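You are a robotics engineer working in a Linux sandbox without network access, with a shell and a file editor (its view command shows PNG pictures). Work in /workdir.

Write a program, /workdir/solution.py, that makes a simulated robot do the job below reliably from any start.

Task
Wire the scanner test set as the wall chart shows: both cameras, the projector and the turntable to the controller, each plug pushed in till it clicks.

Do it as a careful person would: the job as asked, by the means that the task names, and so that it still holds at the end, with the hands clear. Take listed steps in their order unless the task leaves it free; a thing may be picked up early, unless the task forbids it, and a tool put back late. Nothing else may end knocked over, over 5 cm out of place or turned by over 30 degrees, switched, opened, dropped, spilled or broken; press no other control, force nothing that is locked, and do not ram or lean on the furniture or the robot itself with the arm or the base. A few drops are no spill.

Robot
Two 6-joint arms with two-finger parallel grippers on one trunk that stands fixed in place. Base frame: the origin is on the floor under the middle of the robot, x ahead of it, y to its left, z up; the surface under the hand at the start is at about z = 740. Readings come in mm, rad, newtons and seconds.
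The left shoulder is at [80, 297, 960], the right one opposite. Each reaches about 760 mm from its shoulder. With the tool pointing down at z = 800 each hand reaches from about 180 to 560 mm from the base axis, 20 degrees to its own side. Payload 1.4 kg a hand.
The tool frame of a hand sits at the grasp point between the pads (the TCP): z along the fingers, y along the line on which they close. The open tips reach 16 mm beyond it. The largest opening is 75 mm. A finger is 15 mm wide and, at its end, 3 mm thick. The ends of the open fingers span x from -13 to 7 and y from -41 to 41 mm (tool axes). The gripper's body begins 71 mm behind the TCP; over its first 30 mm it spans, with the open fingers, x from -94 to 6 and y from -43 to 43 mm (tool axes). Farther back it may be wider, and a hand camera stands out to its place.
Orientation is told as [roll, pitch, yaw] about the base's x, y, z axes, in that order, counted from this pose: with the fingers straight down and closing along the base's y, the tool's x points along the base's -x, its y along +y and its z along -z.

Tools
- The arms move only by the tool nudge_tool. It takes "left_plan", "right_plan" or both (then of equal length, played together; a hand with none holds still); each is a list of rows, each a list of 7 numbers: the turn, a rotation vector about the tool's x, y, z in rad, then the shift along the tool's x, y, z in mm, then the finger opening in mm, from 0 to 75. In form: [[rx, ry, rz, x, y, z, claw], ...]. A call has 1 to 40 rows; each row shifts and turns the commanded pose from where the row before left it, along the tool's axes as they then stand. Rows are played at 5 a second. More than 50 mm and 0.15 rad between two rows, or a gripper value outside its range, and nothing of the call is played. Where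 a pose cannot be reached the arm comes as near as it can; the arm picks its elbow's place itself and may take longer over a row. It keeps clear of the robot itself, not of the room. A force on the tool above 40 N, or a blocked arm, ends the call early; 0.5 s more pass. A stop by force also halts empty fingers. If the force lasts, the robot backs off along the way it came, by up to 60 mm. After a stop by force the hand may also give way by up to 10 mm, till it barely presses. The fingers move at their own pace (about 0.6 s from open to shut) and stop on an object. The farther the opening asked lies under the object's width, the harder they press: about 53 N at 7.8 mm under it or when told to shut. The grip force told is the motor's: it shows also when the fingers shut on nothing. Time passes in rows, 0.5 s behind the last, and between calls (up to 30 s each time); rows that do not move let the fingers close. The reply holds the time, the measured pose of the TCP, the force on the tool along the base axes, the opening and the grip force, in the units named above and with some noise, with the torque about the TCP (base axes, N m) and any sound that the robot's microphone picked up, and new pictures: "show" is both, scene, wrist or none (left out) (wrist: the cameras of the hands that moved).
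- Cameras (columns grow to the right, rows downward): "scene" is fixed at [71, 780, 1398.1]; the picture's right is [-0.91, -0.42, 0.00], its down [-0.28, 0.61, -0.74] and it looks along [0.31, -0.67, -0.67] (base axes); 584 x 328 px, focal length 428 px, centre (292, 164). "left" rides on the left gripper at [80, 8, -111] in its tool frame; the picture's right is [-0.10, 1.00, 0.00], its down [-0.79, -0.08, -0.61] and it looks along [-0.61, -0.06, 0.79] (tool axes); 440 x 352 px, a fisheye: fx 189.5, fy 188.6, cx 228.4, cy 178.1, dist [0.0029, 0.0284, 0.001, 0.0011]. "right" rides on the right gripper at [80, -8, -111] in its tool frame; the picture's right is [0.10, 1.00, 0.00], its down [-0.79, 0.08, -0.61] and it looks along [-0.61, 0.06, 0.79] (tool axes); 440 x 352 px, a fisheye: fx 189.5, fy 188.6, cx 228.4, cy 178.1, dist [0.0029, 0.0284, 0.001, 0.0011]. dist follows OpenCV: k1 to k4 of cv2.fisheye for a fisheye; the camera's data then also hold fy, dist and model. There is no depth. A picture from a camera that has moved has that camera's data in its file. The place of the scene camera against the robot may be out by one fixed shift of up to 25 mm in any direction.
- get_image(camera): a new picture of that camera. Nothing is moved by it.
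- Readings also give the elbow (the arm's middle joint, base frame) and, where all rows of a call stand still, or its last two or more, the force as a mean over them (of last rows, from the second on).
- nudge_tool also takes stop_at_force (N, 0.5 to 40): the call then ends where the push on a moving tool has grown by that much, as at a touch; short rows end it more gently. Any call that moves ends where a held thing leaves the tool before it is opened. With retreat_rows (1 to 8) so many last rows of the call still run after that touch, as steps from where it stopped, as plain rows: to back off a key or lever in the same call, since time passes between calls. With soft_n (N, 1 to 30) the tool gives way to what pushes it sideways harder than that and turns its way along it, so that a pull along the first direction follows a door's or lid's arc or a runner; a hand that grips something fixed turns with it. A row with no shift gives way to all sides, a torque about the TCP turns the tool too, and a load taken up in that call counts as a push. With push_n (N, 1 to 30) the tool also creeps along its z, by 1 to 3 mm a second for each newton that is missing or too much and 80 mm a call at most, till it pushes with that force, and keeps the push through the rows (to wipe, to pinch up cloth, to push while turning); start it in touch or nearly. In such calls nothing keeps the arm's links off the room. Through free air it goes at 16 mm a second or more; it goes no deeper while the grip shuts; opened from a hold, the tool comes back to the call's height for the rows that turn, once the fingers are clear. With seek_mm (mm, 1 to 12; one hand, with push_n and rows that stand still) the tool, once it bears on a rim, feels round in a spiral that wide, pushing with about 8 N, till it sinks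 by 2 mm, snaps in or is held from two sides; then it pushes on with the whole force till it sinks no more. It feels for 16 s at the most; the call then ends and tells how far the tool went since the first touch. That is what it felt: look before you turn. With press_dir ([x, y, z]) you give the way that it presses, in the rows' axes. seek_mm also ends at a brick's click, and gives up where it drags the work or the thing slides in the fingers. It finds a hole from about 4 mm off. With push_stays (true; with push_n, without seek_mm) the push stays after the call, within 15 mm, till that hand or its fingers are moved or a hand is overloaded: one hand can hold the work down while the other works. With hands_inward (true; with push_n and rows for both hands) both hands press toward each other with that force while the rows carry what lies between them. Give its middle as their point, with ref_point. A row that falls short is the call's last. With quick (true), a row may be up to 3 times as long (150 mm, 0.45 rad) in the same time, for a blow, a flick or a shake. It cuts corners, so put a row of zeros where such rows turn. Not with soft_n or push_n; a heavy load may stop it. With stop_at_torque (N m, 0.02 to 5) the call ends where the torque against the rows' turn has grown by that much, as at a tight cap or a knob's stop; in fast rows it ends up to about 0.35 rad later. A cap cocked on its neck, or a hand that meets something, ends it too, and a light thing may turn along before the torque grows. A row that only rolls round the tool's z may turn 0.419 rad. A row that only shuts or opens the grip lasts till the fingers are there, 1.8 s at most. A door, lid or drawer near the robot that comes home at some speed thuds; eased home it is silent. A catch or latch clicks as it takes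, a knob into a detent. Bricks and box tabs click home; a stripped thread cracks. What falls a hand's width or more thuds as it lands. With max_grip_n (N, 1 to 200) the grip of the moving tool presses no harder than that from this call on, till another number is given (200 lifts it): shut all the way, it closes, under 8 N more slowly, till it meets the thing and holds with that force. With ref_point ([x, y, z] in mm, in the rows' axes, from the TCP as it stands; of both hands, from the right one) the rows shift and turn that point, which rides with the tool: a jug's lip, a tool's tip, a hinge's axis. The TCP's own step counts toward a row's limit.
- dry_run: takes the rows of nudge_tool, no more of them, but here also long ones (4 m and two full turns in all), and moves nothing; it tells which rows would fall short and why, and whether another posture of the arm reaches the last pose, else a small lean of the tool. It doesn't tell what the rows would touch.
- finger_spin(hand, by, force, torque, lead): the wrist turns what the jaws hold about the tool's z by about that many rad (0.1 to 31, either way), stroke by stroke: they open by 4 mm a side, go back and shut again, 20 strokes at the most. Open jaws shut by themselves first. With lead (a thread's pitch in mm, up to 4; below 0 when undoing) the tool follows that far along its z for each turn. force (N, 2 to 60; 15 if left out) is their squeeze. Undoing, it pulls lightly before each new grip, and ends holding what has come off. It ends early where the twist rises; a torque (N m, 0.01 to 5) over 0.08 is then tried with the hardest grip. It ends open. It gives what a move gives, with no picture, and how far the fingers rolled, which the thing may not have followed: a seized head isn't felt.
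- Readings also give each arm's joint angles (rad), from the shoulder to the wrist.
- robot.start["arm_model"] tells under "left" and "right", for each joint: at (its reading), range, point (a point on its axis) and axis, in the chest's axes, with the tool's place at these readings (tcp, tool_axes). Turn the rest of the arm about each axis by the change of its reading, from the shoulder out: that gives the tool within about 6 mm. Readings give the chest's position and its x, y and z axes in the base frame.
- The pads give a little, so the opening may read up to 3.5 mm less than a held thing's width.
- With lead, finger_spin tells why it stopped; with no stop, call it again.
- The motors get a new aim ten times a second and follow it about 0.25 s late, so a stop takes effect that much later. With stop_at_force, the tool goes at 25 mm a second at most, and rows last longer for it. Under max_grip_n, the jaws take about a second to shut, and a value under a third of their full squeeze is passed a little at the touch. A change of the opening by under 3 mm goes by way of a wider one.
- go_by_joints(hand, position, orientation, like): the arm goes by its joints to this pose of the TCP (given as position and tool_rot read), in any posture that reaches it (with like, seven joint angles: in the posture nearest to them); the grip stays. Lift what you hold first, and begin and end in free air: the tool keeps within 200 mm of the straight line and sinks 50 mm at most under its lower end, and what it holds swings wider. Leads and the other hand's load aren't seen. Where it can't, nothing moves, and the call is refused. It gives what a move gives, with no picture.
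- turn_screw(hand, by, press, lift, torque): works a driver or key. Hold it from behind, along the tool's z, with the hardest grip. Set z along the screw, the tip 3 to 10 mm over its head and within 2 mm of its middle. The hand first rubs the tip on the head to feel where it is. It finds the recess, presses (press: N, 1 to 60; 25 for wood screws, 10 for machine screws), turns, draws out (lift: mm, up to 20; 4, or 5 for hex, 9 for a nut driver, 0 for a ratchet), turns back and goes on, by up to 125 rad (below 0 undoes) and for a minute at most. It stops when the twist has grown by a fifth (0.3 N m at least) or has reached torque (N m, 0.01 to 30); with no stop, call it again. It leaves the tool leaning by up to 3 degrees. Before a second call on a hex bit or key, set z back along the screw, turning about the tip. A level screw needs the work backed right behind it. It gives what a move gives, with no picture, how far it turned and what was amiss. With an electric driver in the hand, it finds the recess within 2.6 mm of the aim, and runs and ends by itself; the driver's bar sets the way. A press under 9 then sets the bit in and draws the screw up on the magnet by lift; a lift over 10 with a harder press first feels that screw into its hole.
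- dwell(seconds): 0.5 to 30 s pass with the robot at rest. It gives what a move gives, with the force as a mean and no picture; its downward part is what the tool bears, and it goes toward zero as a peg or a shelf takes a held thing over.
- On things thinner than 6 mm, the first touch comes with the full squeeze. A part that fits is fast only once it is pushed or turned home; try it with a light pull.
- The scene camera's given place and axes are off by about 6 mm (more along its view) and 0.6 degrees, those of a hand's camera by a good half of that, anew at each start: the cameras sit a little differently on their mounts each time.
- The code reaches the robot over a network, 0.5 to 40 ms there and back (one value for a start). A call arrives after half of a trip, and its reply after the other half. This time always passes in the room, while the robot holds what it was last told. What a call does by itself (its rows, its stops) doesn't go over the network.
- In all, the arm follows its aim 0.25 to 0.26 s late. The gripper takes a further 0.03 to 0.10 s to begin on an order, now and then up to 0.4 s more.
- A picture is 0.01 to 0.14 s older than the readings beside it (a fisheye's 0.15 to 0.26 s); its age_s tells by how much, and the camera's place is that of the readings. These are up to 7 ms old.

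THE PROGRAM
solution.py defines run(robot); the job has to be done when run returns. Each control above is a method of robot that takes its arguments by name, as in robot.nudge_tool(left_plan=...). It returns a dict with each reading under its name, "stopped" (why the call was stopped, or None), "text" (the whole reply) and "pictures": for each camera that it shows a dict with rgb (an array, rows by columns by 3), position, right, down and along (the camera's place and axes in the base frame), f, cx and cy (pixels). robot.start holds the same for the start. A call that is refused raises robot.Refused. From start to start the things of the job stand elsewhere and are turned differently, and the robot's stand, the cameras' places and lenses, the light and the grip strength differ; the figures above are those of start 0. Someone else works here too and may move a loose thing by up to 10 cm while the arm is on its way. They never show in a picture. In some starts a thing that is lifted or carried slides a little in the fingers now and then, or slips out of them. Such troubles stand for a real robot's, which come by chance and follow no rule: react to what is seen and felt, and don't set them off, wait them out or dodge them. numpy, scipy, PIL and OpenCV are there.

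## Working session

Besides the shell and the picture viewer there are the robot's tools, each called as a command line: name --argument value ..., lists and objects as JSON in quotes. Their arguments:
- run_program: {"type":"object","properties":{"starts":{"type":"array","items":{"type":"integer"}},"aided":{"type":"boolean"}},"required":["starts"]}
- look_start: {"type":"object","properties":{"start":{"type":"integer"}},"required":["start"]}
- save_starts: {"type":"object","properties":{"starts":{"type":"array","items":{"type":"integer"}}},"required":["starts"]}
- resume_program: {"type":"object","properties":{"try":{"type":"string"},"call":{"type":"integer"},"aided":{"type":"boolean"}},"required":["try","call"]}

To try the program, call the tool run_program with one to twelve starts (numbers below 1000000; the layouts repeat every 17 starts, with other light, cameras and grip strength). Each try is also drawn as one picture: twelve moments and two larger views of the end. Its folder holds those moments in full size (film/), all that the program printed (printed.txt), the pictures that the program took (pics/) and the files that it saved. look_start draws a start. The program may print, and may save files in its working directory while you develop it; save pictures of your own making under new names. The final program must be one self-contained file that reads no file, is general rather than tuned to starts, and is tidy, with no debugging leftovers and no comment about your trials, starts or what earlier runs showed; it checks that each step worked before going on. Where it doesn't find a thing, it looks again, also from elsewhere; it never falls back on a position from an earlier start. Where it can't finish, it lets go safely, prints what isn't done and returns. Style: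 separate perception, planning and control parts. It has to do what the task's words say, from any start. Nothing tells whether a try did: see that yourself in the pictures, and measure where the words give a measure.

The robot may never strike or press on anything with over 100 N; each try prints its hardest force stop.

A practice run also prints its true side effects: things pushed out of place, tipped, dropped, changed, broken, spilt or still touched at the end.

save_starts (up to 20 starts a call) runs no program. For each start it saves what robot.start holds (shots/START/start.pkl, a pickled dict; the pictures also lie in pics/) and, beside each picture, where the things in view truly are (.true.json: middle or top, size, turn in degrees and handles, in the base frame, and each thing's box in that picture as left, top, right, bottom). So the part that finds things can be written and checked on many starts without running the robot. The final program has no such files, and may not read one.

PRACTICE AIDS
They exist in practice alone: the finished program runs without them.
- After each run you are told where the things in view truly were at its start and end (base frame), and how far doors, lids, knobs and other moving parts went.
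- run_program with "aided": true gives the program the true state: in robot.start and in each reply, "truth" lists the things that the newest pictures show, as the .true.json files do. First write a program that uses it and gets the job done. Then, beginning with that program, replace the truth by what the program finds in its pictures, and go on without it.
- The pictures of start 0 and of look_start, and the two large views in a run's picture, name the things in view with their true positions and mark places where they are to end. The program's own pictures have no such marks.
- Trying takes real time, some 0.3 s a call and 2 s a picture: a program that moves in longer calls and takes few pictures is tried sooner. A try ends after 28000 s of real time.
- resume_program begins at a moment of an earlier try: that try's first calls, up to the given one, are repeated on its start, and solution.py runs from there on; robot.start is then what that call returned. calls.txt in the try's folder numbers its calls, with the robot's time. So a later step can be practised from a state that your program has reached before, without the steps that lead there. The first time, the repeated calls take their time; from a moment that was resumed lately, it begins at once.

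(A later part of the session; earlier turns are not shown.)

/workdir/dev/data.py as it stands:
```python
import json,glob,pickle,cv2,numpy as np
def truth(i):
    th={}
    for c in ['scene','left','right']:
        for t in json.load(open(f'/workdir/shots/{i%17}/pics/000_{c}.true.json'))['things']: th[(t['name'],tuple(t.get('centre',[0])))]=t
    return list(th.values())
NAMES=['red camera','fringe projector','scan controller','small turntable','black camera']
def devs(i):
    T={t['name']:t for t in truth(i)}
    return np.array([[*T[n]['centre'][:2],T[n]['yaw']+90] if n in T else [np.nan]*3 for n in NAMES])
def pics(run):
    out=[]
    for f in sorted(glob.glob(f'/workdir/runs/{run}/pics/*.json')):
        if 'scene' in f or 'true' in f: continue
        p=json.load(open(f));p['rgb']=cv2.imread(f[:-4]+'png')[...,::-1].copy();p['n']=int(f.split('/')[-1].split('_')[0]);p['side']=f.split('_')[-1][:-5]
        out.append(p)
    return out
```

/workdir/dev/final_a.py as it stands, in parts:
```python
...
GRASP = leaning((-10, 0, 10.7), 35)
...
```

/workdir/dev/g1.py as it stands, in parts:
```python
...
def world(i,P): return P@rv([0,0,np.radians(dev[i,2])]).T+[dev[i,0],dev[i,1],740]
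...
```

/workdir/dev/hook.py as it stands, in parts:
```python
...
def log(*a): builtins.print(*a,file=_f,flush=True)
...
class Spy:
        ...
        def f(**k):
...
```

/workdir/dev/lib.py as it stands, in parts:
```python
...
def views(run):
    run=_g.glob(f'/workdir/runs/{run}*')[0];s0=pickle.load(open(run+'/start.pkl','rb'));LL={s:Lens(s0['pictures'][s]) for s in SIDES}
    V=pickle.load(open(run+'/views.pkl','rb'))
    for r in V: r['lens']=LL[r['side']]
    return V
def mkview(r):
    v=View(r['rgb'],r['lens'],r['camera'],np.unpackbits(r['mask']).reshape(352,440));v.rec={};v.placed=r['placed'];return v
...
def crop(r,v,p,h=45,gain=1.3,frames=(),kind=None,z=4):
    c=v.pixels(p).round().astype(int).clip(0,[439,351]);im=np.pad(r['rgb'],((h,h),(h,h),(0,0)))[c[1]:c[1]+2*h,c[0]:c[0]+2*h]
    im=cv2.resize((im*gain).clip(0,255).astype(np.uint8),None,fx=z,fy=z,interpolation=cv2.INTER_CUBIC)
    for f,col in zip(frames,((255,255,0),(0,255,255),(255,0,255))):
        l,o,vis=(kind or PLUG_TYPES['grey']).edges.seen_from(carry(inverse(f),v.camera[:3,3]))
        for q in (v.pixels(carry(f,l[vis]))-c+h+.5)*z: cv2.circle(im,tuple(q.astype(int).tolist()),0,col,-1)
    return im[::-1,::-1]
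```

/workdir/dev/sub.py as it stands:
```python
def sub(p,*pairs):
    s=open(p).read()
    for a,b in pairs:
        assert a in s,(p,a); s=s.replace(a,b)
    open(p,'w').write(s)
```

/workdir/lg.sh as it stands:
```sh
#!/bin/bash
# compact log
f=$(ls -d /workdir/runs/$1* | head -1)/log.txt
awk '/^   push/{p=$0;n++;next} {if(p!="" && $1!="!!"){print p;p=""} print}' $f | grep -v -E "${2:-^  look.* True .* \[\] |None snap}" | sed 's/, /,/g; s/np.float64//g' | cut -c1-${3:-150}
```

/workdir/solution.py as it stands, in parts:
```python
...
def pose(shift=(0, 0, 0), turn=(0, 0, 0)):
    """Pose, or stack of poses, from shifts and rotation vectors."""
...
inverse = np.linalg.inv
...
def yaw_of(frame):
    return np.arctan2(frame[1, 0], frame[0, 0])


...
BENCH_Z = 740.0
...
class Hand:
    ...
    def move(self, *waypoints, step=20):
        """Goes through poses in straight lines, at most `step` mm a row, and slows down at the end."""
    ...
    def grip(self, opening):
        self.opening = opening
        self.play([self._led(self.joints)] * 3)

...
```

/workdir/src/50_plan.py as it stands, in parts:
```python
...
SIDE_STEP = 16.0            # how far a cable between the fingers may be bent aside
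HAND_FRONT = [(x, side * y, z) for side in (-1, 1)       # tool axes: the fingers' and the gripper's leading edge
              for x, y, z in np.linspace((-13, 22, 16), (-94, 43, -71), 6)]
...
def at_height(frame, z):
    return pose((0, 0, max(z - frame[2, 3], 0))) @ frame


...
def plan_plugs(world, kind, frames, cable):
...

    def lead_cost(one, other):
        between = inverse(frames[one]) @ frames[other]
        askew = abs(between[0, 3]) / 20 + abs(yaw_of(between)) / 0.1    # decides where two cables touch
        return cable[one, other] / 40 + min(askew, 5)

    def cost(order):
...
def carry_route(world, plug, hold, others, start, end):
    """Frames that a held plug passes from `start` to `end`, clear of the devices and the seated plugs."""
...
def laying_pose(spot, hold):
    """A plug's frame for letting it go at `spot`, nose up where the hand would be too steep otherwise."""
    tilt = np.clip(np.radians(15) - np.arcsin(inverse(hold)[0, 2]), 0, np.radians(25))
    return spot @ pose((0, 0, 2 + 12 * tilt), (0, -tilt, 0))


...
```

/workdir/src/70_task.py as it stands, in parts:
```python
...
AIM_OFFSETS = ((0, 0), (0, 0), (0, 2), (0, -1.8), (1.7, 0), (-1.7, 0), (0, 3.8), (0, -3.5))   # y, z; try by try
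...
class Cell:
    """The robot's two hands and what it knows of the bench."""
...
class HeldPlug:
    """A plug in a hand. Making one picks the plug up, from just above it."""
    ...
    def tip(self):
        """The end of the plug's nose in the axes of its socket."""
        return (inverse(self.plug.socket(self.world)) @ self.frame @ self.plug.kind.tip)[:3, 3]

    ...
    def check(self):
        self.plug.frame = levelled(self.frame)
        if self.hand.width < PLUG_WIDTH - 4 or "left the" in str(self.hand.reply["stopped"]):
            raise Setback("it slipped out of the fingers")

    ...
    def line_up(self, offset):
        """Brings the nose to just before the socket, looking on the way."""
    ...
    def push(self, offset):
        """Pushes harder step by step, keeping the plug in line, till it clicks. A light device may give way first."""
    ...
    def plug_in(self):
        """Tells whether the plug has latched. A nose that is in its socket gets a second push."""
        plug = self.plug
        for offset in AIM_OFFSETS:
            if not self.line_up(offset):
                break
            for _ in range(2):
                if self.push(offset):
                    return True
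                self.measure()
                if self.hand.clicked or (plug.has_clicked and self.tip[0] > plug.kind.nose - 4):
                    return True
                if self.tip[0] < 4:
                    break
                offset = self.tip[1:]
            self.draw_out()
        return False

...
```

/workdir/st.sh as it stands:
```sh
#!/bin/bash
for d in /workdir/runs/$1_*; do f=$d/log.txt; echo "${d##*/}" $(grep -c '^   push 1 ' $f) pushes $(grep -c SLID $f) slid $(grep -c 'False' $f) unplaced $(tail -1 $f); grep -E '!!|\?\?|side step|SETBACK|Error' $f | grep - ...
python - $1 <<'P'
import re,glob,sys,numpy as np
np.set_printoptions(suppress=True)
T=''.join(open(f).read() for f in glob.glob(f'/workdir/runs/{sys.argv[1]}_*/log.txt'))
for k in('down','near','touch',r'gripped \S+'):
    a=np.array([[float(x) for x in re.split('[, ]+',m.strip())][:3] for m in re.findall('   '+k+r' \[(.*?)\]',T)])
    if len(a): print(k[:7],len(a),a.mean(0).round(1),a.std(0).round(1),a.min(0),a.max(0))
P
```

```bash
cd /workdir && cp dev/final_a.py solution.py; grep -h -A0 '^pairing.* .* ' runs/01[4-9]_*/log.txt runs/022_*/log.txt | awk -F'[][]' '{split($2,a," "); if(a[2]!="") printf "%s/%.0f ", a[1], a[2]-a[1]}'; echo; grep -h -B6 SLID runs/01[4-9]_*/log.txt | grep -E 'gripped|SLID|push' | sed 's/, /,/g' | cut -c1-130
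```

```text
27.9/40 28.1/35 30.4/10 29.4/74 29.4/23 37.6/10 28.3/67 29.7/53 28./75 38.8/10 29.6/37 29.6/26 28.4/18 33.1/45 30.9/48 28.4/41 35./22 31.9/11 31.9/46 28.9/27 27./54 29.2/9 32./25 29.2/75 30./9 33.1/10 29.7/48 30.8/40 27.8/40 27./67 34.2/38 27.5/19 33.3/20 29.8/19 31./46 27.5/28 34.4/11 37.1/12 32.4/47 28.8/41 
   gripped 17.1 [-0.7,0.0,-2.9,0.0,0.7,0.0] est [-23.9,-38.5,-32.6,0.5,-0.5,-12.4] true [-22.6,-38.0,-32.0,0.0,0.0,-12.0]
   tip [-18.3,2.5,5.2,-0.1,-17.8,0.3] true [-20.3,1.7,-7.6,-0.1,13.0,1.0] SLID
   gripped 17.1 [-0.9,0.0,-0.6,0.0,0.4,0.0] est [-72.5,-50.7,-32.6,0.8,-0.4,-45.8] true [-70.9,-52.5,-30.0,0.0,0.0,-47.0]
   tip [-0.1,1.4,5.6,-0.1,-11.3,0.5] true [-1.0,0.5,3.5,0.0,1.0,-1.0] SLID
   tip [-3.5,1.0,1.1,0.4,-3.7,-0.0] true [-6.5,1.0,1.5,0.0,-1.0,0.0] SLID
   gripped 17.4 [-1.3,0.0,-0.6,0.0,0.4,0.0] est [-83.6,-3.0,-32.0,-3.1,-0.4,-7.1] true [-83.1,-1.9,-32.5,0.1,1.0,-8.0]
   tip [-20.1,-0.0,-1.5,-0.1,-17.7,-0.0] true [-21.1,0.5,-1.4,-0.2,-13.0,-2.0] SLID
   gripped 17.0 [2.7,0.0,-0.4,0.0,-0.5,0.0] est [-106.6,24.5,-32.4,0.1,-0.6,-5.3] true [-108.5,23.5,-32.0,0.0,0.0,-3.0]
   tip [-21.2,2.0,1.6,-0.0,-13.0,0.4] true [-22.4,0.0,3.1,0.0,-14.0,0.0] SLID
   gripped 17.3 [-1.8,0.0,-0.9,0.0,0.2,0.0] est [-61.7,-3.5,-32.2,3.3,0.1,13.1] true [-60.1,-4.0,-32.0,0.0,0.0,14.0]
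   tip [-17.4,-0.5,3.5,-0.1,-18.3,-0.1] true [-20.6,-2.0,4.1,0.0,-12.0,-0.0] SLID
    log('   tip',rel(self.plug.socket(self.world),frame @ kind.tip),'true',true_tip(self.plug,frame),'SLID' * self.has_slid)  # DE
   gripped 17.2 [-0.8,0.0,0.0,0.0,0.2,0.0] est [-45.7,-32.3,-32.4,0.8,-0.6,-2.0] true [-46.8,-31.8,-32.0,0.0,0.0,-3.0]
   tip [-20.6,-1.0,-0.5,-0.4,-8.2,-0.4] true [-21.7,-1.6,2.6,-0.2,-11.0,-2.0] SLID
   gripped 17.1 [-0.9,0.0,0.5,0.0,0.3,0.0] est [-90.6,-1.4,-32.9,-0.6,0.6,-2.3] true [-91.4,-2.7,-31.5,-0.0,-1.0,-1.0]
   tip [-16.0,0.4,2.5,0.1,-7.7,0.1] true [-21.3,0.5,1.5,0.0,-1.0,1.0] SLID
```

```bash
cd /workdir && python - <<'P'
exec(open('dev/sub.py').read())
sub('src/50_plan.py',('''    def lead_cost(one, other):
        between = inverse(frames[one]) @ frames[other]
        askew = abs(between[0, 3]) / 20 + abs(yaw_of(between)) / 0.1    # decides where two cables touch
        return cable[one, other] / 40 + min(askew, 5)
''','''    def askew(one, other):
        between = inverse(frames[one]) @ frames[other]
        return min(abs(between[0, 3]) / 20 + abs(yaw_of(between)) / 0.1, 5)

    def lead_cost(one, other):
        """Where two cables touch, plugs that lie abreast are taken for the ends of one lead."""
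        return cable[one, other] / 40 + min(askew(one, other), askew(other, one))
'''),
('''    return spot @ pose((0, 0, 2 + 12 * tilt), (0, -tilt, 0))
''','''    frame = spot @ pose((0, 0, 2 + 12 * tilt), (0, -tilt, 0))
    finger = inverse(hold) @ FINGER_END
    return at_height(frame @ finger, BENCH_Z + 3) @ inverse(finger)
'''),
('''HAND_FRONT = [''','''FINGER_END = pose((7, 0, 16))
HAND_FRONT = ['''))
sub('src/70_task.py',('''        """Tells whether the plug has latched. A nose that is in its socket gets a second push."""
        plug = self.plug
        for offset in AIM_OFFSETS:
            if not self.line_up(offset):
''','''        """Tells whether the plug has latched. One that is well held and has entered gets a second push."""
        plug = self.plug
        for offset in AIM_OFFSETS:
            if self.has_slid or not self.line_up(offset):
'''),("                if self.tip[0] < 4:\n","                if self.tip[0] < 4 or self.has_slid:\n"))
P
cat > dev/inject.py <<'P'

RNG=[None];N=[0];PLAN={}
_connect=Cell.connect
def connect(self,plug):
    if RNG[0] is None:
        RNG[0]=r=np.random.default_rng(int(abs(self.hands['left'].model.mount[0,3])*1e4)%100000)
        PLAN.update(lead=int(r.integers(4))*2,dev=int(r.integers(4))*2+1,drops=set(r.choice(8,3,replace=False).tolist()));log('?? PLAN',PLAN)
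    r=RNG[0];k=self.plugs.index(plug)
    if PLAN.get('lead')==k:
        PLAN.pop('lead');d=np.array([r.uniform(-35,10),r.choice([-1,1])*r.uniform(40,90),0]);log('   ?? inject lead',plug,d.round())
        for p in self.plugs[k:k+2]: p.frame=pose(d)@p.frame
    if PLAN.get('dev')==k:
        PLAN.pop('dev');d=np.array([r.uniform(-25,15),r.choice([-1,1])*r.uniform(15,45),0]);log('   ?? inject device',plug.device,d.round())
        self.world.frames[plug.device]=pose(d)@self.world.frames[plug.device]
    return _connect(self,plug)
Cell.connect=connect
_carry=HeldPlug.carry_to
def carry_to(self,goal):
    k=self.cell.plugs.index(self.plug)
    if k in PLAN['drops']:
        PLAN['drops'].remove(k)
        F=carry_route(self.world,self.plug,self.hold,self.cell.plugs,self.frame,goal);n=int(RNG[0].integers(1,len(F)));log('   ?? inject drop',self.plug,n,F[n-1][:3,3].round())
        self.hand.move(*(f@inverse(self.hold) for f in F[:n]),step=12);self.hand.grip(26);self.hand.grip(0)
        self.check()
    return _carry(self,goal)
HeldPlug.carry_to=carry_to
P
./mk.sh && cat dev/inject.py >> solution.py && python -m py_compile solution.py
```

```text
(no output)
```

run_program --starts '[61,63,65,69,73,75]' --aided true

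```text
start 61: the program ran to its end; ended at 473 s after 437 calls; force stops 0; side effects: none; picture: runs/024_start61/film.png
truly, at the start (base frame, mm): green data lead middle [234.0, 235.0, 743.0]; green data plug middle [324.0, 65.0, 748.0], turned -93.0 degrees; green data plug middle [339.0, 396.0, 748.0], turned -93.0 degrees; grey trigger lead middle [297.0, 208.0, 744.0]; grey trigger plug middle [354.0, 135.0, 748.0], turned -95.0 degrees; grey trigger plug middle [367.0, 270.0, 748.0], turned -95.0 degrees; red drive lead middle [309.0, -92.0, 744.0]; red drive plug middle [387.0, -43.0, 748.0], turned -105.0 degrees; red drive plug middle [352.0, -174.0, 748.0], turned -105.0 degrees; green data lead middle [289.0, -156.0, 743.0]; green data plug middle [388.0, 9.0, 748.0], turned -91.0 degrees; green data plug middle [385.0, -323.0, 748.0], turned -91.0 degrees; fringe projector middle [507.0, 300.0, 795.0], turned -93.0 degrees; red camera middle [509.0, 415.0, 795.0], turned -90.0 degrees; scan controller middle [516.0, 76.0, 784.0], turned -90.0 degrees; small turntable middle [518.0, -146.0, 787.0], turned -97.0 degrees
truly, at the end (base frame, mm): green data lead middle [338.0, 259.0, 758.0]; green data plug middle [445.0, 104.0, 780.0], turned -90.0 degrees; green data plug middle [439.0, 415.0, 780.0], turned -90.0 degrees; grey trigger lead middle [378.0, 232.0, 775.0]; grey trigger plug middle [444.0, 160.0, 780.0], turned -91.0 degrees; grey trigger plug middle [434.0, 304.0, 780.0], turned -93.0 degrees; red drive lead middle [379.0, -70.0, 774.0]; red drive plug middle [443.0, -8.0, 780.0], turned -91.0 degrees; red drive plug middle [446.0, -137.0, 780.0], turned -97.0 degrees; green data lead middle [344.0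, -115.0, 757.0]; green data plug middle [445.0, 48.0, 780.0], turned -90.0 degrees; green data plug middle [436.0, -283.0, 780.0], turned -92.0 degrees; red camera middle [509.0, 415.0, 795.0], turned -90.0 degrees; fringe projector middle [507.0, 300.0, 795.0], turned -93.0 degrees; black camera middle [506.0, -286.0, 795.0], turned -93.0 degrees; camera lens middle [340.0, -665.0, 765.0], turned -90.0 degrees
grey plug for LIGHT on the controller: it slipped out of the fingers
green plug for CAM B on the controller: it slipped out of the fingers
green plug for CAM B on the controller: it slid in the fingers
red plug for DRIVE on the controller: it slipped out of the fingers
All eight plugs are home.

start 63: the program ran to its end; ended at 415 s after 387 calls; force stops 0; side effects: none; picture: runs/024_start63/film.png
truly, at the start (base frame, mm): green data lead middle [236.0, 211.0, 743.0]; green data plug middle [343.0, 50.0, 748.0], turned -87.0 degrees; green data plug middle [326.0, 382.0, 748.0], turned -87.0 degrees; grey trigger lead middle [315.0, 210.0, 744.0]; grey trigger plug middle [352.0, 125.0, 748.0], turned -109.0 degrees; grey trigger plug middle [398.0, 253.0, 748.0], turned -109.0 degrees; red drive lead middle [322.0, -100.0, 744.0]; red drive plug middle [411.0, -72.0, 748.0], turned -120.0 degrees; red drive plug middle [343.0, -190.0, 748.0], turned -120.0 degrees; green data lead middle [247.0, -172.0, 743.0]; green data plug middle [333.0, 1.0, 748.0], turned -86.0 degrees; green data plug middle [357.0, -330.0, 748.0], turned -86.0 degrees; fringe projector middle [520.0, 225.0, 795.0], turned -95.0 degrees; small turntable middle [502.0, -190.0, 787.0], turned -90.0 degrees; scan controller middle [529.0, 20.0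, 784.0], turned -90.0 degrees; red camera middle [522.0, 364.0, 795.0], turned -86.0 degrees
truly, at the end (base frame, mm): green data lead middle [350.0, 201.0, 758.0]; green data plug middle [458.0, 48.0, 780.0], turned -90.0 degrees; green data plug middle [451.0, 360.0, 780.0], turned -86.0 degrees; grey trigger lead middle [387.0, 169.0, 775.0]; grey trigger plug middle [457.0, 104.0, 780.0], turned -90.0 degrees; grey trigger plug middle [447.0, 232.0, 780.0], turned -95.0 degrees; red drive lead middle [379.0, -124.0, 774.0]; red drive plug middle [457.0, -64.0, 780.0], turned -90.0 degrees; red drive plug middle [430.0, -190.0, 780.0], turned -90.0 degrees; green data lead middle [359.0, -175.0, 758.0]; green data plug middle [458.0, -8.0, 780.0], turned -89.0 degrees; green data plug middle [451.0, -345.0, 780.0], turned -93.0 degrees; red camera middle [522.0, 364.0, 795.0], turned -86.0 degrees; black camera middle [521.0, -349.0, 795.0], turned -94.0 degrees; fringe projector middle [519.0, 225.0, 795.0], turned -95.0 degrees; small turntable middle [502.0, -190.0, 787.0], turned -90.0 degrees
red plug for DRIVE on the controller: it slipped out of the fingers
green plug for CAM A on the red camera: it slipped out of the fingers
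green plug for CAM B on the black camera: it slipped out of the fingers
All eight plugs are home.

start 65: the program ran to its end; ended at 550 s after 530 calls; force stops 0; side effects: none; picture: runs/024_start65/film.png
truly, at the start (base frame, mm): green data lead middle [256.0, 202.0, 741.0]; green data plug middle [324.0, 23.0, 748.0], turned -99.0 degrees; green data plug middle [381.0, 349.0, 748.0], turned -100.0 degrees; grey trigger lead middle [367.0, 150.0, 744.0]; grey trigger plug middle [450.0, 106.0, 748.0], turned -71.0 degrees; grey trigger plug middle [406.0, 235.0, 748.0], turned -71.0 degrees; red drive lead middle [343.0, -152.0, 744.0]; red drive plug middle [389.0, -71.0, 748.0], turned -77.0 degrees; red drive plug middle [420.0, -204.0, 748.0], turned -77.0 degrees; green data lead middle [326.0, -133.0, 743.0]; green data plug middle [457.0, 9.0, 748.0], turned -103.0 degrees; green data plug middle [387.0, -316.0, 748.0], turned -102.0 degrees; fringe projector middle [574.0, 224.0, 795.0], turned -92.0 degrees; scan controller middle [569.0, 23.0, 784.0], turned -85.0 degrees; small turntable middle [572.0, -186.0, 787.0], turned -92.0 degrees; red camera middle [578.0, 382.0, 795.0], turned -90.0 degrees
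truly, at the end (base frame, mm): green data lead middle [411.0, 215.0, 758.0]; green data plug middle [502.0, 50.0, 780.0], turned -88.0 degrees; green data plug middle [510.0, 382.0, 780.0], turned -90.0 degrees; grey trigger lead middle [433.0, 166.0, 774.0]; grey trigger plug middle [497.0, 105.0, 780.0], turned -87.0 degrees; grey trigger plug middle [501.0, 226.0, 780.0], turned -92.0 degrees; red drive lead middle [436.0, -122.0, 774.0]; red drive plug middle [505.0, -62.0, 780.0], turned -89.0 degrees; red drive plug middle [499.0, -184.0, 780.0], turned -92.0 degrees; green data lead middle [411.0, -175.0, 758.0]; green data plug middle [504.0, -6.0, 780.0], turned -88.0 degrees; green data plug middle [509.0, -340.0, 780.0], turned -90.0 degrees; red camera middle [581.0, 382.0, 795.0], turned -91.0 degrees; black camera middle [579.0, -340.0, 795.0], turned -90.0 degrees; fringe projector middle [574.0, 224.0, 795.0], turned -92.0 degrees; small turntable middle [572.0, -186.0, 787.0], turned -92.0 degrees
grey plug for LIGHT on the controller: it slid in the fingers
red plug for DRIVE on the controller: it slipped out of the fingers
red plug for DRIVE on the turntable: it slipped out of the fingers
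green plug for CAM A on the red camera: it slipped out of the fingers
All eight plugs are home.

start 69: the program ran to its end; ended at 435 s after 401 calls; force stops 0; side effects: none; picture: runs/024_start69/film.png
truly, at the start (base frame, mm): green data lead middle [308.0, 272.0, 743.0]; green data plug middle [402.0, 103.0, 748.0], turned -91.0 degrees; green data plug middle [410.0, 435.0, 748.0], turned -91.0 degrees; grey trigger lead middle [365.0, 214.0, 744.0]; grey trigger plug middle [450.0, 176.0, 748.0], turned -67.0 degrees; grey trigger plug middle [397.0, 302.0, 748.0], turned -67.0 degrees; red drive lead middle [368.0, -68.0, 744.0]; red drive plug middle [448.0, -21.0, 748.0], turned -107.0 degrees; red drive plug middle [408.0, -152.0, 748.0], turned -107.0 degrees; green data lead middle [280.0, -128.0, 743.0]; green data plug middle [336.0, 56.0, 748.0], turned -76.0 degrees; green data plug middle [416.0, -266.0, 748.0], turned -76.0 degrees; fringe projector middle [558.0, 290.0, 795.0], turned -91.0 degrees; red camera middle [557.0, 429.0, 795.0], turned -92.0 degrees; scan controller middle [568.0, 73.0, 784.0], turned -86.0 degrees; small turntable middle [563.0, -126.0, 787.0], turned -89.0 degrees
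truly, at the end (base frame, mm): green data lead middle [399.0, 261.0, 758.0]; green data plug middle [496.0, 95.0, 780.0], turned -86.0 degrees; green data plug middle [486.0, 431.0, 780.0], turned -91.0 degrees; grey trigger lead middle [426.0, 219.0, 773.0]; grey trigger plug middle [490.0, 151.0, 780.0], turned -87.0 degrees; grey trigger plug middle [486.0, 291.0, 779.0], turned -90.0 degrees; red drive lead middle [429.0, -73.0, 773.0]; red drive plug middle [502.0, -16.0, 780.0], turned -87.0 degrees; red drive plug middle [491.0, -128.0, 780.0], turned -88.0 degrees; green data lead middle [382.0, -102.0, 758.0]; green data plug middle [500.0, 40.0, 780.0], turned -86.0 degrees; green data plug middle [490.0, -246.0, 780.0], turned -92.0 degrees; red camera middle [557.0, 429.0, 795.0], turned -92.0 degrees; fringe projector middle [558.0, 290.0, 795.0], turned -91.0 degrees; black camera middle [561.0, -249.0, 795.0], turned -93.0 degrees; camera lens middle [390.0, -665.0, 765.0], turned -90.0 degrees
grey plug for LIGHT on the controller: it slipped out of the fingers
grey plug for LIGHT on the projector: it slipped out of the fingers
red plug for DRIVE on the controller: it slipped out of the fingers
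All eight plugs are home.

start 73: the program ran to its end; ended at 383 s after 350 calls; force stops 0; side effects: none; picture: runs/024_start73/film.png
truly, at the start (base frame, mm): green data lead middle [356.0, 149.0, 743.0]; green data plug middle [475.0, -22.0, 748.0], turned -85.0 degrees; green data plug middle [447.0, 309.0, 748.0], turned -85.0 degrees; grey trigger lead middle [374.0, 66.0, 744.0]; grey trigger plug middle [462.0, 34.0, 748.0], turned -63.0 degrees; grey trigger plug middle [401.0, 155.0, 748.0], turned -63.0 degrees; red drive lead middle [387.0, -193.0, 744.0]; red drive plug middle [441.0, -118.0, 748.0], turned -83.0 degrees; red drive plug middle [459.0, -253.0, 748.0], turned -83.0 degrees; green data lead middle [289.0, -188.0, 743.0]; green data plug middle [391.0, -25.0, 748.0], turned -91.0 degrees; green data plug middle [383.0, -356.0, 748.0], turned -91.0 degrees; fringe projector middle [554.0, 197.0, 795.0], turned -89.0 degrees; scan controller middle [579.0, -30.0, 784.0], turned -90.0 degrees; small turntable middle [574.0, -237.0, 787.0], turned -83.0 degrees; red camera middle [571.0, 334.0, 795.0], turned -81.0 degrees
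truly, at the end (base frame, mm): green data lead middle [397.0, 168.0, 758.0]; green data plug middle [509.0, -2.0, 780.0], turned -90.0 degrees; green data plug middle [501.0, 323.0, 780.0], turned -82.0 degrees; grey trigger lead middle [435.0, 122.0, 772.0]; grey trigger plug middle [506.0, 54.0, 779.0], turned -90.0 degrees; grey trigger plug middle [488.0, 194.0, 779.0], turned -89.0 degrees; red drive lead middle [442.0, -183.0, 775.0]; red drive plug middle [507.0, -114.0, 780.0], turned -90.0 degrees; red drive plug middle [502.0, -246.0, 780.0], turned -83.0 degrees; green data lead middle [399.0, -218.0, 758.0]; green data plug middle [508.0, -58.0, 780.0], turned -90.0 degrees; green data plug middle [490.0, -378.0, 780.0], turned -90.0 degrees; black camera middle [561.0, -379.0, 795.0], turned -90.0 degrees; red camera middle [571.0, 334.0, 795.0], turned -81.0 degrees; small turntable middle [574.0, -237.0, 787.0], turned -83.0 degrees; fringe projector middle [561.0, 196.0, 795.0], turned -88.0 degrees
red plug for DRIVE on the turntable: it slipped out of the fingers
green plug for CAM A on the red camera: it slipped out of the fingers
green plug for CAM B on the controller: it slipped out of the fingers
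All eight plugs are home.

start 75: the program ran to its end; ended at 382 s after 351 calls; force stops 0; side effects: none; picture: runs/024_start75/film.png
truly, at the start (base frame, mm): green data lead middle [236.0, 190.0, 743.0]; green data plug middle [344.0, 30.0, 748.0], turned -87.0 degrees; green data plug middle [324.0, 362.0, 748.0], turned -87.0 degrees; grey trigger lead middle [329.0, 190.0, 744.0]; grey trigger plug middle [357.0, 101.0, 748.0], turned -116.0 degrees; grey trigger plug middle [416.0, 224.0, 748.0], turned -116.0 degrees; red drive lead middle [315.0, -128.0, 744.0]; red drive plug middle [391.0, -76.0, 748.0], turned -103.0 degrees; red drive plug middle [361.0, -208.0, 748.0], turned -103.0 degrees; green data lead middle [294.0, -194.0, 743.0]; green data plug middle [373.0, -18.0, 748.0], turned -83.0 degrees; green data plug middle [410.0, -348.0, 748.0], turned -83.0 degrees; small turntable middle [506.0, -199.0, 787.0], turned -86.0 degrees; scan controller middle [519.0, 8.0, 784.0], turned -96.0 degrees; fringe projector middle [523.0, 228.0, 795.0], turned -84.0 degrees; black camera middle [527.0, -323.0, 795.0], turned -89.0 degrees
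truly, at the end (base frame, mm): green data lead middle [351.0, 211.0, 759.0]; green data plug middle [451.0, 43.0, 780.0], turned -96.0 degrees; green data plug middle [452.0, 363.0, 780.0], turned -95.0 degrees; grey trigger lead middle [385.0, 158.0, 773.0]; grey trigger plug middle [455.0, 98.0, 780.0], turned -95.0 degrees; grey trigger plug middle [451.0, 220.0, 780.0], turned -84.0 degrees; red drive lead middle [374.0, -135.0, 775.0]; red drive plug middle [438.0, -69.0, 780.0], turned -95.0 degrees; red drive plug middle [434.0, -205.0, 780.0], turned -86.0 degrees; green data lead middle [351.0, -167.0, 757.0]; green data plug middle [445.0, -13.0, 780.0], turned -95.0 degrees; green data plug middle [457.0, -325.0, 780.0], turned -89.0 degrees; black camera middle [527.0, -323.0, 795.0], turned -89.0 degrees; red camera middle [523.0, 356.0, 795.0], turned -95.0 degrees; small turntable middle [506.0, -199.0, 787.0], turned -86.0 degrees; fringe projector middle [523.0, 228.0, 795.0], turned -84.0 degrees
green plug for CAM B on the controller: it slipped out of the fingers
green plug for CAM A on the controller: it slipped out of the fingers
green plug for CAM A on the red camera: it slipped out of the fingers
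All eight plugs are home.
```

```bash
cd /workdir && cp dev/final_a.py solution.py; ./st.sh 024 | grep -v PLAN | cut -c1-130
```

```text
024_start61 8 pushes 1 slid 0 unplaced real 588 cpu 34
   ?? inject drop grey plug for LIGHT on the controller 5 [394. 158. 780.]
   SETBACK it slipped out of the fingers
   ?? inject drop green plug for CAM B on the controller 1 [388.  14. 780.]
   SETBACK it slipped out of the fingers
   SETBACK it slid in the fingers
   ?? inject drop red plug for DRIVE on the controller 2 [395. -27. 780.]
   SETBACK it slipped out of the fingers
   ?? inject lead green plug for CAM A on the controller [-26.  84.   0.]
   ?? inject device red camera [14. 40.  0.]
024_start63 8 pushes 0 slid 0 unplaced real 516 cpu 25
   ?? inject device projector [15. 24.  0.]
   ?? inject drop red plug for DRIVE on the controller 5 [426. -67. 780.]
   SETBACK it slipped out of the fingers
   ?? inject lead green plug for CAM A on the controller [-21. -69.   0.]
   ?? inject drop green plug for CAM A on the red camera 4 [347. 382. 773.]
   SETBACK it slipped out of the fingers
   ?? inject drop green plug for CAM B on the black camera 2 [ 369. -330.  780.]
   SETBACK it slipped out of the fingers
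024_start65 15 pushes 1 slid 0 unplaced real 704 cpu 36
   !! 91 stopped in row 1 (left hand): the arm was blocked; 
   !! 127 stopped in row 1 (left hand): the arm was blocked; 
   SETBACK it slid in the fingers
   ?? inject lead red plug for DRIVE on the controller [ 10. -80.   0.]
   ?? inject drop red plug for DRIVE on the controller 2 [399. -68. 780.]
   SETBACK it slipped out of the fingers
   ?? inject device turntable [-8. 20.  0.]
   ?? inject drop red plug for DRIVE on the turntable 4 [ 451. -200.  780.]
   SETBACK it slipped out of the fingers
   !! 343 stopped in row 1 (left hand): the arm was blocked; 
   ?? inject drop green plug for CAM A on the red camera 3 [402. 363. 780.]
   SETBACK it slipped out of the fingers
024_start69 9 pushes 0 slid 0 unplaced real 553 cpu 29
   ?? inject drop grey plug for LIGHT on the controller 1 [433. 182. 780.]
   SETBACK it slipped out of the fingers
   ?? inject drop grey plug for LIGHT on the projector 3 [399. 305. 780.]
   SETBACK it slipped out of the fingers
   ?? inject drop red plug for DRIVE on the controller 6 [455. -11. 780.]
   SETBACK it slipped out of the fingers
   ?? inject device turntable [-10. -39.   0.]
   ?? inject lead green plug for CAM A on the controller [ 6. 45.  0.]
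024_start73 8 pushes 0 slid 0 unplaced real 463 cpu 28
   ?? inject lead grey plug for LIGHT on the controller [ -4. -75.   0.]
   ?? inject device turntable [ 2. 20.  0.]
   ?? inject drop red plug for DRIVE on the turntable 3 [ 471. -248.  780.]
   SETBACK it slipped out of the fingers
   ?? inject drop green plug for CAM A on the red camera 1 [451. 313. 780.]
   SETBACK it slipped out of the fingers
   ?? inject drop green plug for CAM B on the controller 3 [423. -33. 780.]
   SETBACK it slipped out of the fingers
024_start75 8 pushes 0 slid 0 unplaced real 469 cpu 24
   ?? inject device turntable [-12. -30.   0.]
   ?? inject lead green plug for CAM B on the controller [-1. 41.  0.]
   ?? inject drop green plug for CAM B on the controller 2 [380. -26. 780.]
   SETBACK it slipped out of the fingers
   ?? inject drop green plug for CAM A on the controller 7 [421.  32. 780.]
   SETBACK it slipped out of the fingers
   ?? inject drop green plug for CAM A on the red camera 7 [362. 353. 773.]
   SETBACK it slipped out of the fingers
down 73 [0.3 0.  0.4] [1.1 1.2 0.8] [-2.9 -2.9 -1.4] [2.8 2.4 2.4]
near 57 [-5.9 -0.  -0.7] [0.9 0.8 0.8] [-7.4 -1.9 -2.7] [-3.5  1.7  1. ]
touch 56 [-1.5 -0.1 -0.8] [1.9 0.9 0.8] [-3.8 -3.  -2.1] [8.2 1.8 0.9]
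gripped 73 [-0.9  0.  -0.4] [1.2 0.  0.7] [-3.4  0.  -2.2] [1.6 0.  1.5]
```

```bash
cd /workdir && ./lg.sh 024_start65 'None snap|follow|down|near|anchor|locate' 130 | awk '/^  look/{l=$2; if($0 ~ /\[.[a-z]/) l=l"L"; next} /tip/{print l,$0;next} {print}' | sed -n '7,42p'; ./lg.sh 024_start65 'None snap|follow|down|near|anchor|locate' 130 | awk '/^  look/{l=$2;next} /tip/{print l,$0;next} {print}' | grep -B8 -A8 '343 stopped'; grep -A22 -m1 touch runs/024_start65/log.txt | cut -c1-100 | head -14
```

```text
?? PLAN {'lead': 2,'dev': 3,'drops': {2,3,7}}
== grey plug for LIGHT on the controller 443,107,21 call 44
   gripped 17.3 [-1.5,0.0,-0.5,0.0,0.4,0.0] est [-29.1,14.0,-33.0,-0.2,1.0,13.9] true [-30.8,12.3,-32.0,0.0,0.0,13.0]
11    tip [-20.8,-1.3,-0.9,0.2,-0.4,-0.0] true [-22.5,-1.7,3.7,0.0,-14.0,-0.0] 
12    tip [-5.0,0.4,0.2,0.1,0.7,0.1] true [-6.4,-1.1,4.7,0.0,-14.0,-0.0] 
   touch [-2.2 -0.4 -1.2]
   push 17 [6.8,2.7,0.3,0.5,-0.2,0.1] [-27.4   4.9   4.2] 16.9
13    tip [1.4,-1.7,-1.5,0.4,0.8,-0.4] true [-0.3,-1.6,3.2,-0.0,-13.0,0.0] 
   pull 0 [-2.  -1.4 -3. ] [ 6.9 -2.5 -3.8]
14    tip [-5.9,0.1,0.2,-0.1,-0.1,-0.2] true [-7.3,-0.0,3.7,0.0,-14.0,-0.0] 
   touch [-2.2 -0.  -1.2]
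   !! 91 stopped in row 1 (left hand): the arm was blocked; the commanded pose is now the measured one None
   push 17 [11.1,2.8,-1.9,0.5,0.3,0.2] [ 0.7 -1.5  0.1] 16.9
15    tip [6.2,0.0,-4.0,0.5,1.1,1.0] true [4.4,-1.0,0.2,0.1,-13.0,1.0] 
   touch [6.2 0.  0. ]
   push 17 [11.0,1.7,-2.1,0.3,-0.2,0.1] [-28.2   4.1   6.7] 16.9
16    tip [7.1,-0.1,-4.0,0.1,0.6,-0.2] true [5.4,-0.5,0.2,-0.0,-13.0,0.0] 
   pull 0 [ 6.6 -0.8 -2.8] [ 8.5 -3.  -3.7]
   pull 1.5 [ 6.3 -1.4 -2.4] [10.9 -3.8 -4.4]
   pull 3 [ 6.1 -1.2 -2.2] [13.2 -2.3 -6.2]
   pull 4.5 [ 4.9 -1.4 -2.8] [13.6 -4.3 -6.8]
   pull 6 [-16.3   2.  -10.7] [ 4.5 -2.2 -1.9]
17    tip [-5.0,-0.2,1.6,-0.0,0.1,-0.1] true [-7.7,-0.6,5.7,-0.0,-14.0,0.0] 
   touch [-2.4  0.8 -1.9]
   !! 127 stopped in row 1 (left hand): the arm was blocked; the commanded pose is now the measured one None
   push 17 [12.2,3.1,-2.8,0.0,-0.1,0.8] [ 2.8 -0.7 -0.7] 16.9
18    tip [5.7,-0.1,1.5,0.5,-21.8,2.3] true [3.5,-0.9,0.7,0.4,-14.0,3.0] SLID
   pull 0 [ 5.  -1.1  2.4] [ 9.1 -3.7 -4.8]
   pull 1.5 [ 4.  -1.2  2.4] [10.1 -2.9 -5.6]
   pull 3 [-19.1   1.8  -9.9] [ 5.2 -2.5 -3.8]
   SETBACK it slid in the fingers
== grey plug for LIGHT on the controller 445,108,20 call 139
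   gripped 17.2 [-0.8,0.0,-0.8,0.0,0.1,0.0] est [-38.4,6.6,-32.7,-1.6,0.9,13.7] true [-39.4,4.4,-32.0,0.0,0.0,13.0]
22    tip [-18.9,0.1,-0.2,-0.1,-0.1,0.1] true [-20.6,-0.4,1.5,0.0,-1.0,0.0] 
23    tip [-6.8,-0.4,-0.8,-0.2,-0.3,0.1] true [-8.7,-0.8,0.5,0.0,-1.0,0.0] 
   touch [-2.1 -0.  -1.5]
55    tip [-18.5,0.9,-0.1,-0.1,0.4,0.1] true [-17.6,-0.5,0.0,0.0,0.0,0.0] 
56    tip [-5.4,1.8,-2.0,0.3,0.3,-0.1] true [-5.5,1.1,-2.0,0.0,0.0,0.0] 
   touch [-2.6  0.6 -1.9]
   push 17 [7.2,3.4,0.2,0.6,-0.2,0.2] [-27.8   9.3   1.5] 17.2
57    tip [-0.7,-2.9,-0.1,0.6,0.2,-0.8] true [0.4,-3.6,0.0,0.0,0.0,-1.0] 
   pull 0 [-5.4 -2.8  0.6] [ 7.7 -6.8 -2. ]
58    tip [-5.6,1.1,-1.4,0.1,0.7,-0.0] true [-3.5,0.0,-1.0,0.0,0.0,0.0] 
   touch [-1.9  0.5 -1.8]
   !! 343 stopped in row 1 (left hand): the arm was blocked; the commanded pose is now the measured one None
   push 11 [9.5,1.7,0.2,1.2,0.3,-0.4] [ 0.3 -0.3  1.4] 17.2
59    tip [8.2,0.0,-0.0,1.2,-0.1,-0.7] true [9.5,-0.4,0.0,0.0,0.0,0.0] 
   touch [8.2 0.  0. ]
   push 12.5 [15.2,2.7,0.6,0.3,-0.3,0.4] [-23.7   8.    1.7] 17.2
   seated? CAM B controller 0.84 [-0.0,-0.0,-0.0,-0.1,0.0,-0.2]
== green plug for CAM B on the black camera 381,-317,-13 call 358
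   gripped 17.2 [-2.7,0.0,-1.0,0.0,0.3,0.0] est [-109.4,21.8,-31.8,-0.1,-0.7,-8.3] true [-108.8,18.9,-32.0,0.0,0.0,-8.0]
64    tip [-21.0,1.5,1.5,-0.0,0.8,0.2] true [-20.5,0.5,1.5,-0.0,1.0,1.0] 
   touch [-2.2 -0.4 -1.2]
   push 1 [1.4, -1.6, 2.0, -0.4, -0.6, -0.1] [ 5.4 -5.7 -2.8] 16.9
   push 2 [1.4, -0.4, -0.8, -0.3, 0.2, 0.0] [-10.3   4.2   1.1] 16.9
   push 3 [1.7, 0.3, -0.6, 0.0, 0.4, 0.1] [-7.7  1.1  1.1] 16.9
   push 4.5 [2.4, 0.4, 0.1, 0.1, 0.2, 0.0] [-8.7  1.6  2. ] 16.9
   push 7 [3.4, 0.9, 0.2, 0.0, 0.0, 0.2] [-12.    0.9   3.1] 16.9
   push 9 [4.0, 1.2, 0.4, 0.0, -0.1, 0.2] [-15.7   2.3   2.6] 16.9
   push 11 [4.6, 1.6, 0.7, 0.2, -0.1, -0.0] [-18.9   3.2   1.7] 16.9
   push 12.5 [5.1, 2.0, 0.8, 0.3, -0.2, 0.0] [-19.4   2.8   2.8] 16.9
   push 14 [5.6, 2.2, 0.4, 0.4, -0.2, 0.0] [-24.3   5.1   2.1] 16.9
   push 15.5 [6.4, 2.5, 0.1, 0.5, -0.3, 0.1] [-25.8   3.8   3.1] 16.9
   push 17 [6.8, 2.7, 0.3, 0.5, -0.2, 0.1] [-27.4   4.9   4.2] 16.9
  look 13 l True [0.3, -0.4, 0.8, 0.0, -0.1, -0.1] 494 1.0 [] 0.1s call 74
   tip [1.4, -1.7, -1.5, 0.4, 0.8, -0.4] true [-0.3, -1.6, 3.2, -0.0, -13.0, 0.0] 
```

```bash
cd /workdir && cat dev/h5.py; cat > dev/h6.py <<'P'
exec(open('/workdir/dev/lib.py').read())
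V=views(sys.argv[1]);T=[]
for i in map(int,sys.argv[2:]):
    r=V[i];v=mkview(r);f=r.get('prior',r['camera']@inverse(r['mount'])@inverse(GRASP))
    T.append(np.vstack([crop(r,v,f[:3,3],38,1.5),crop(r,v,f[:3,3],38,1.5,[r.get('plug',f)])]))
cv2.imwrite('/workdir/v/a.png',np.hstack(T)[...,::-1])
P
python dev/h6.py 024_start65 10 11 12 18 22
```

```text
exec(open('/workdir/dev/lib.py').read())
D=pickle.load(open('/workdir/dev/held.pkl','rb'))
D=[r for r in D if not ('25:' in r['name'] and 46<int(r['name'].split(':')[1])<64)][::int(sys.argv[1])]
for r in D: L=Lens.__new__(Lens);L.__dict__=r['lens'];r['lens']=L;r['v']=mkview(r)
for arg in sys.argv[2:]:
  exec(arg);print(arg)
  for slip in (0,1):
    rng=np.random.default_rng(0);E=[]
    for r in D:
        k=PLUG_TYPES[r['kind']];p=r['true']@pose((rng.normal()*3,0,rng.normal()*2.5),(0,rng.uniform(-.3,.3),0)) if slip else r['prior']
        E.append(rel(r['true']@k.tip,find_held_plug(r['v'],k,p)@k.tip))
    E=np.array(E)[:,[0,1,2,4]];print('  ',slip,np.median(E,0).round(1),E.std(0).round(1),abs(E).max(0),(abs(E[:,2])>2).sum(),(abs(E[:,3])>4.5).sum(),len(E))
```

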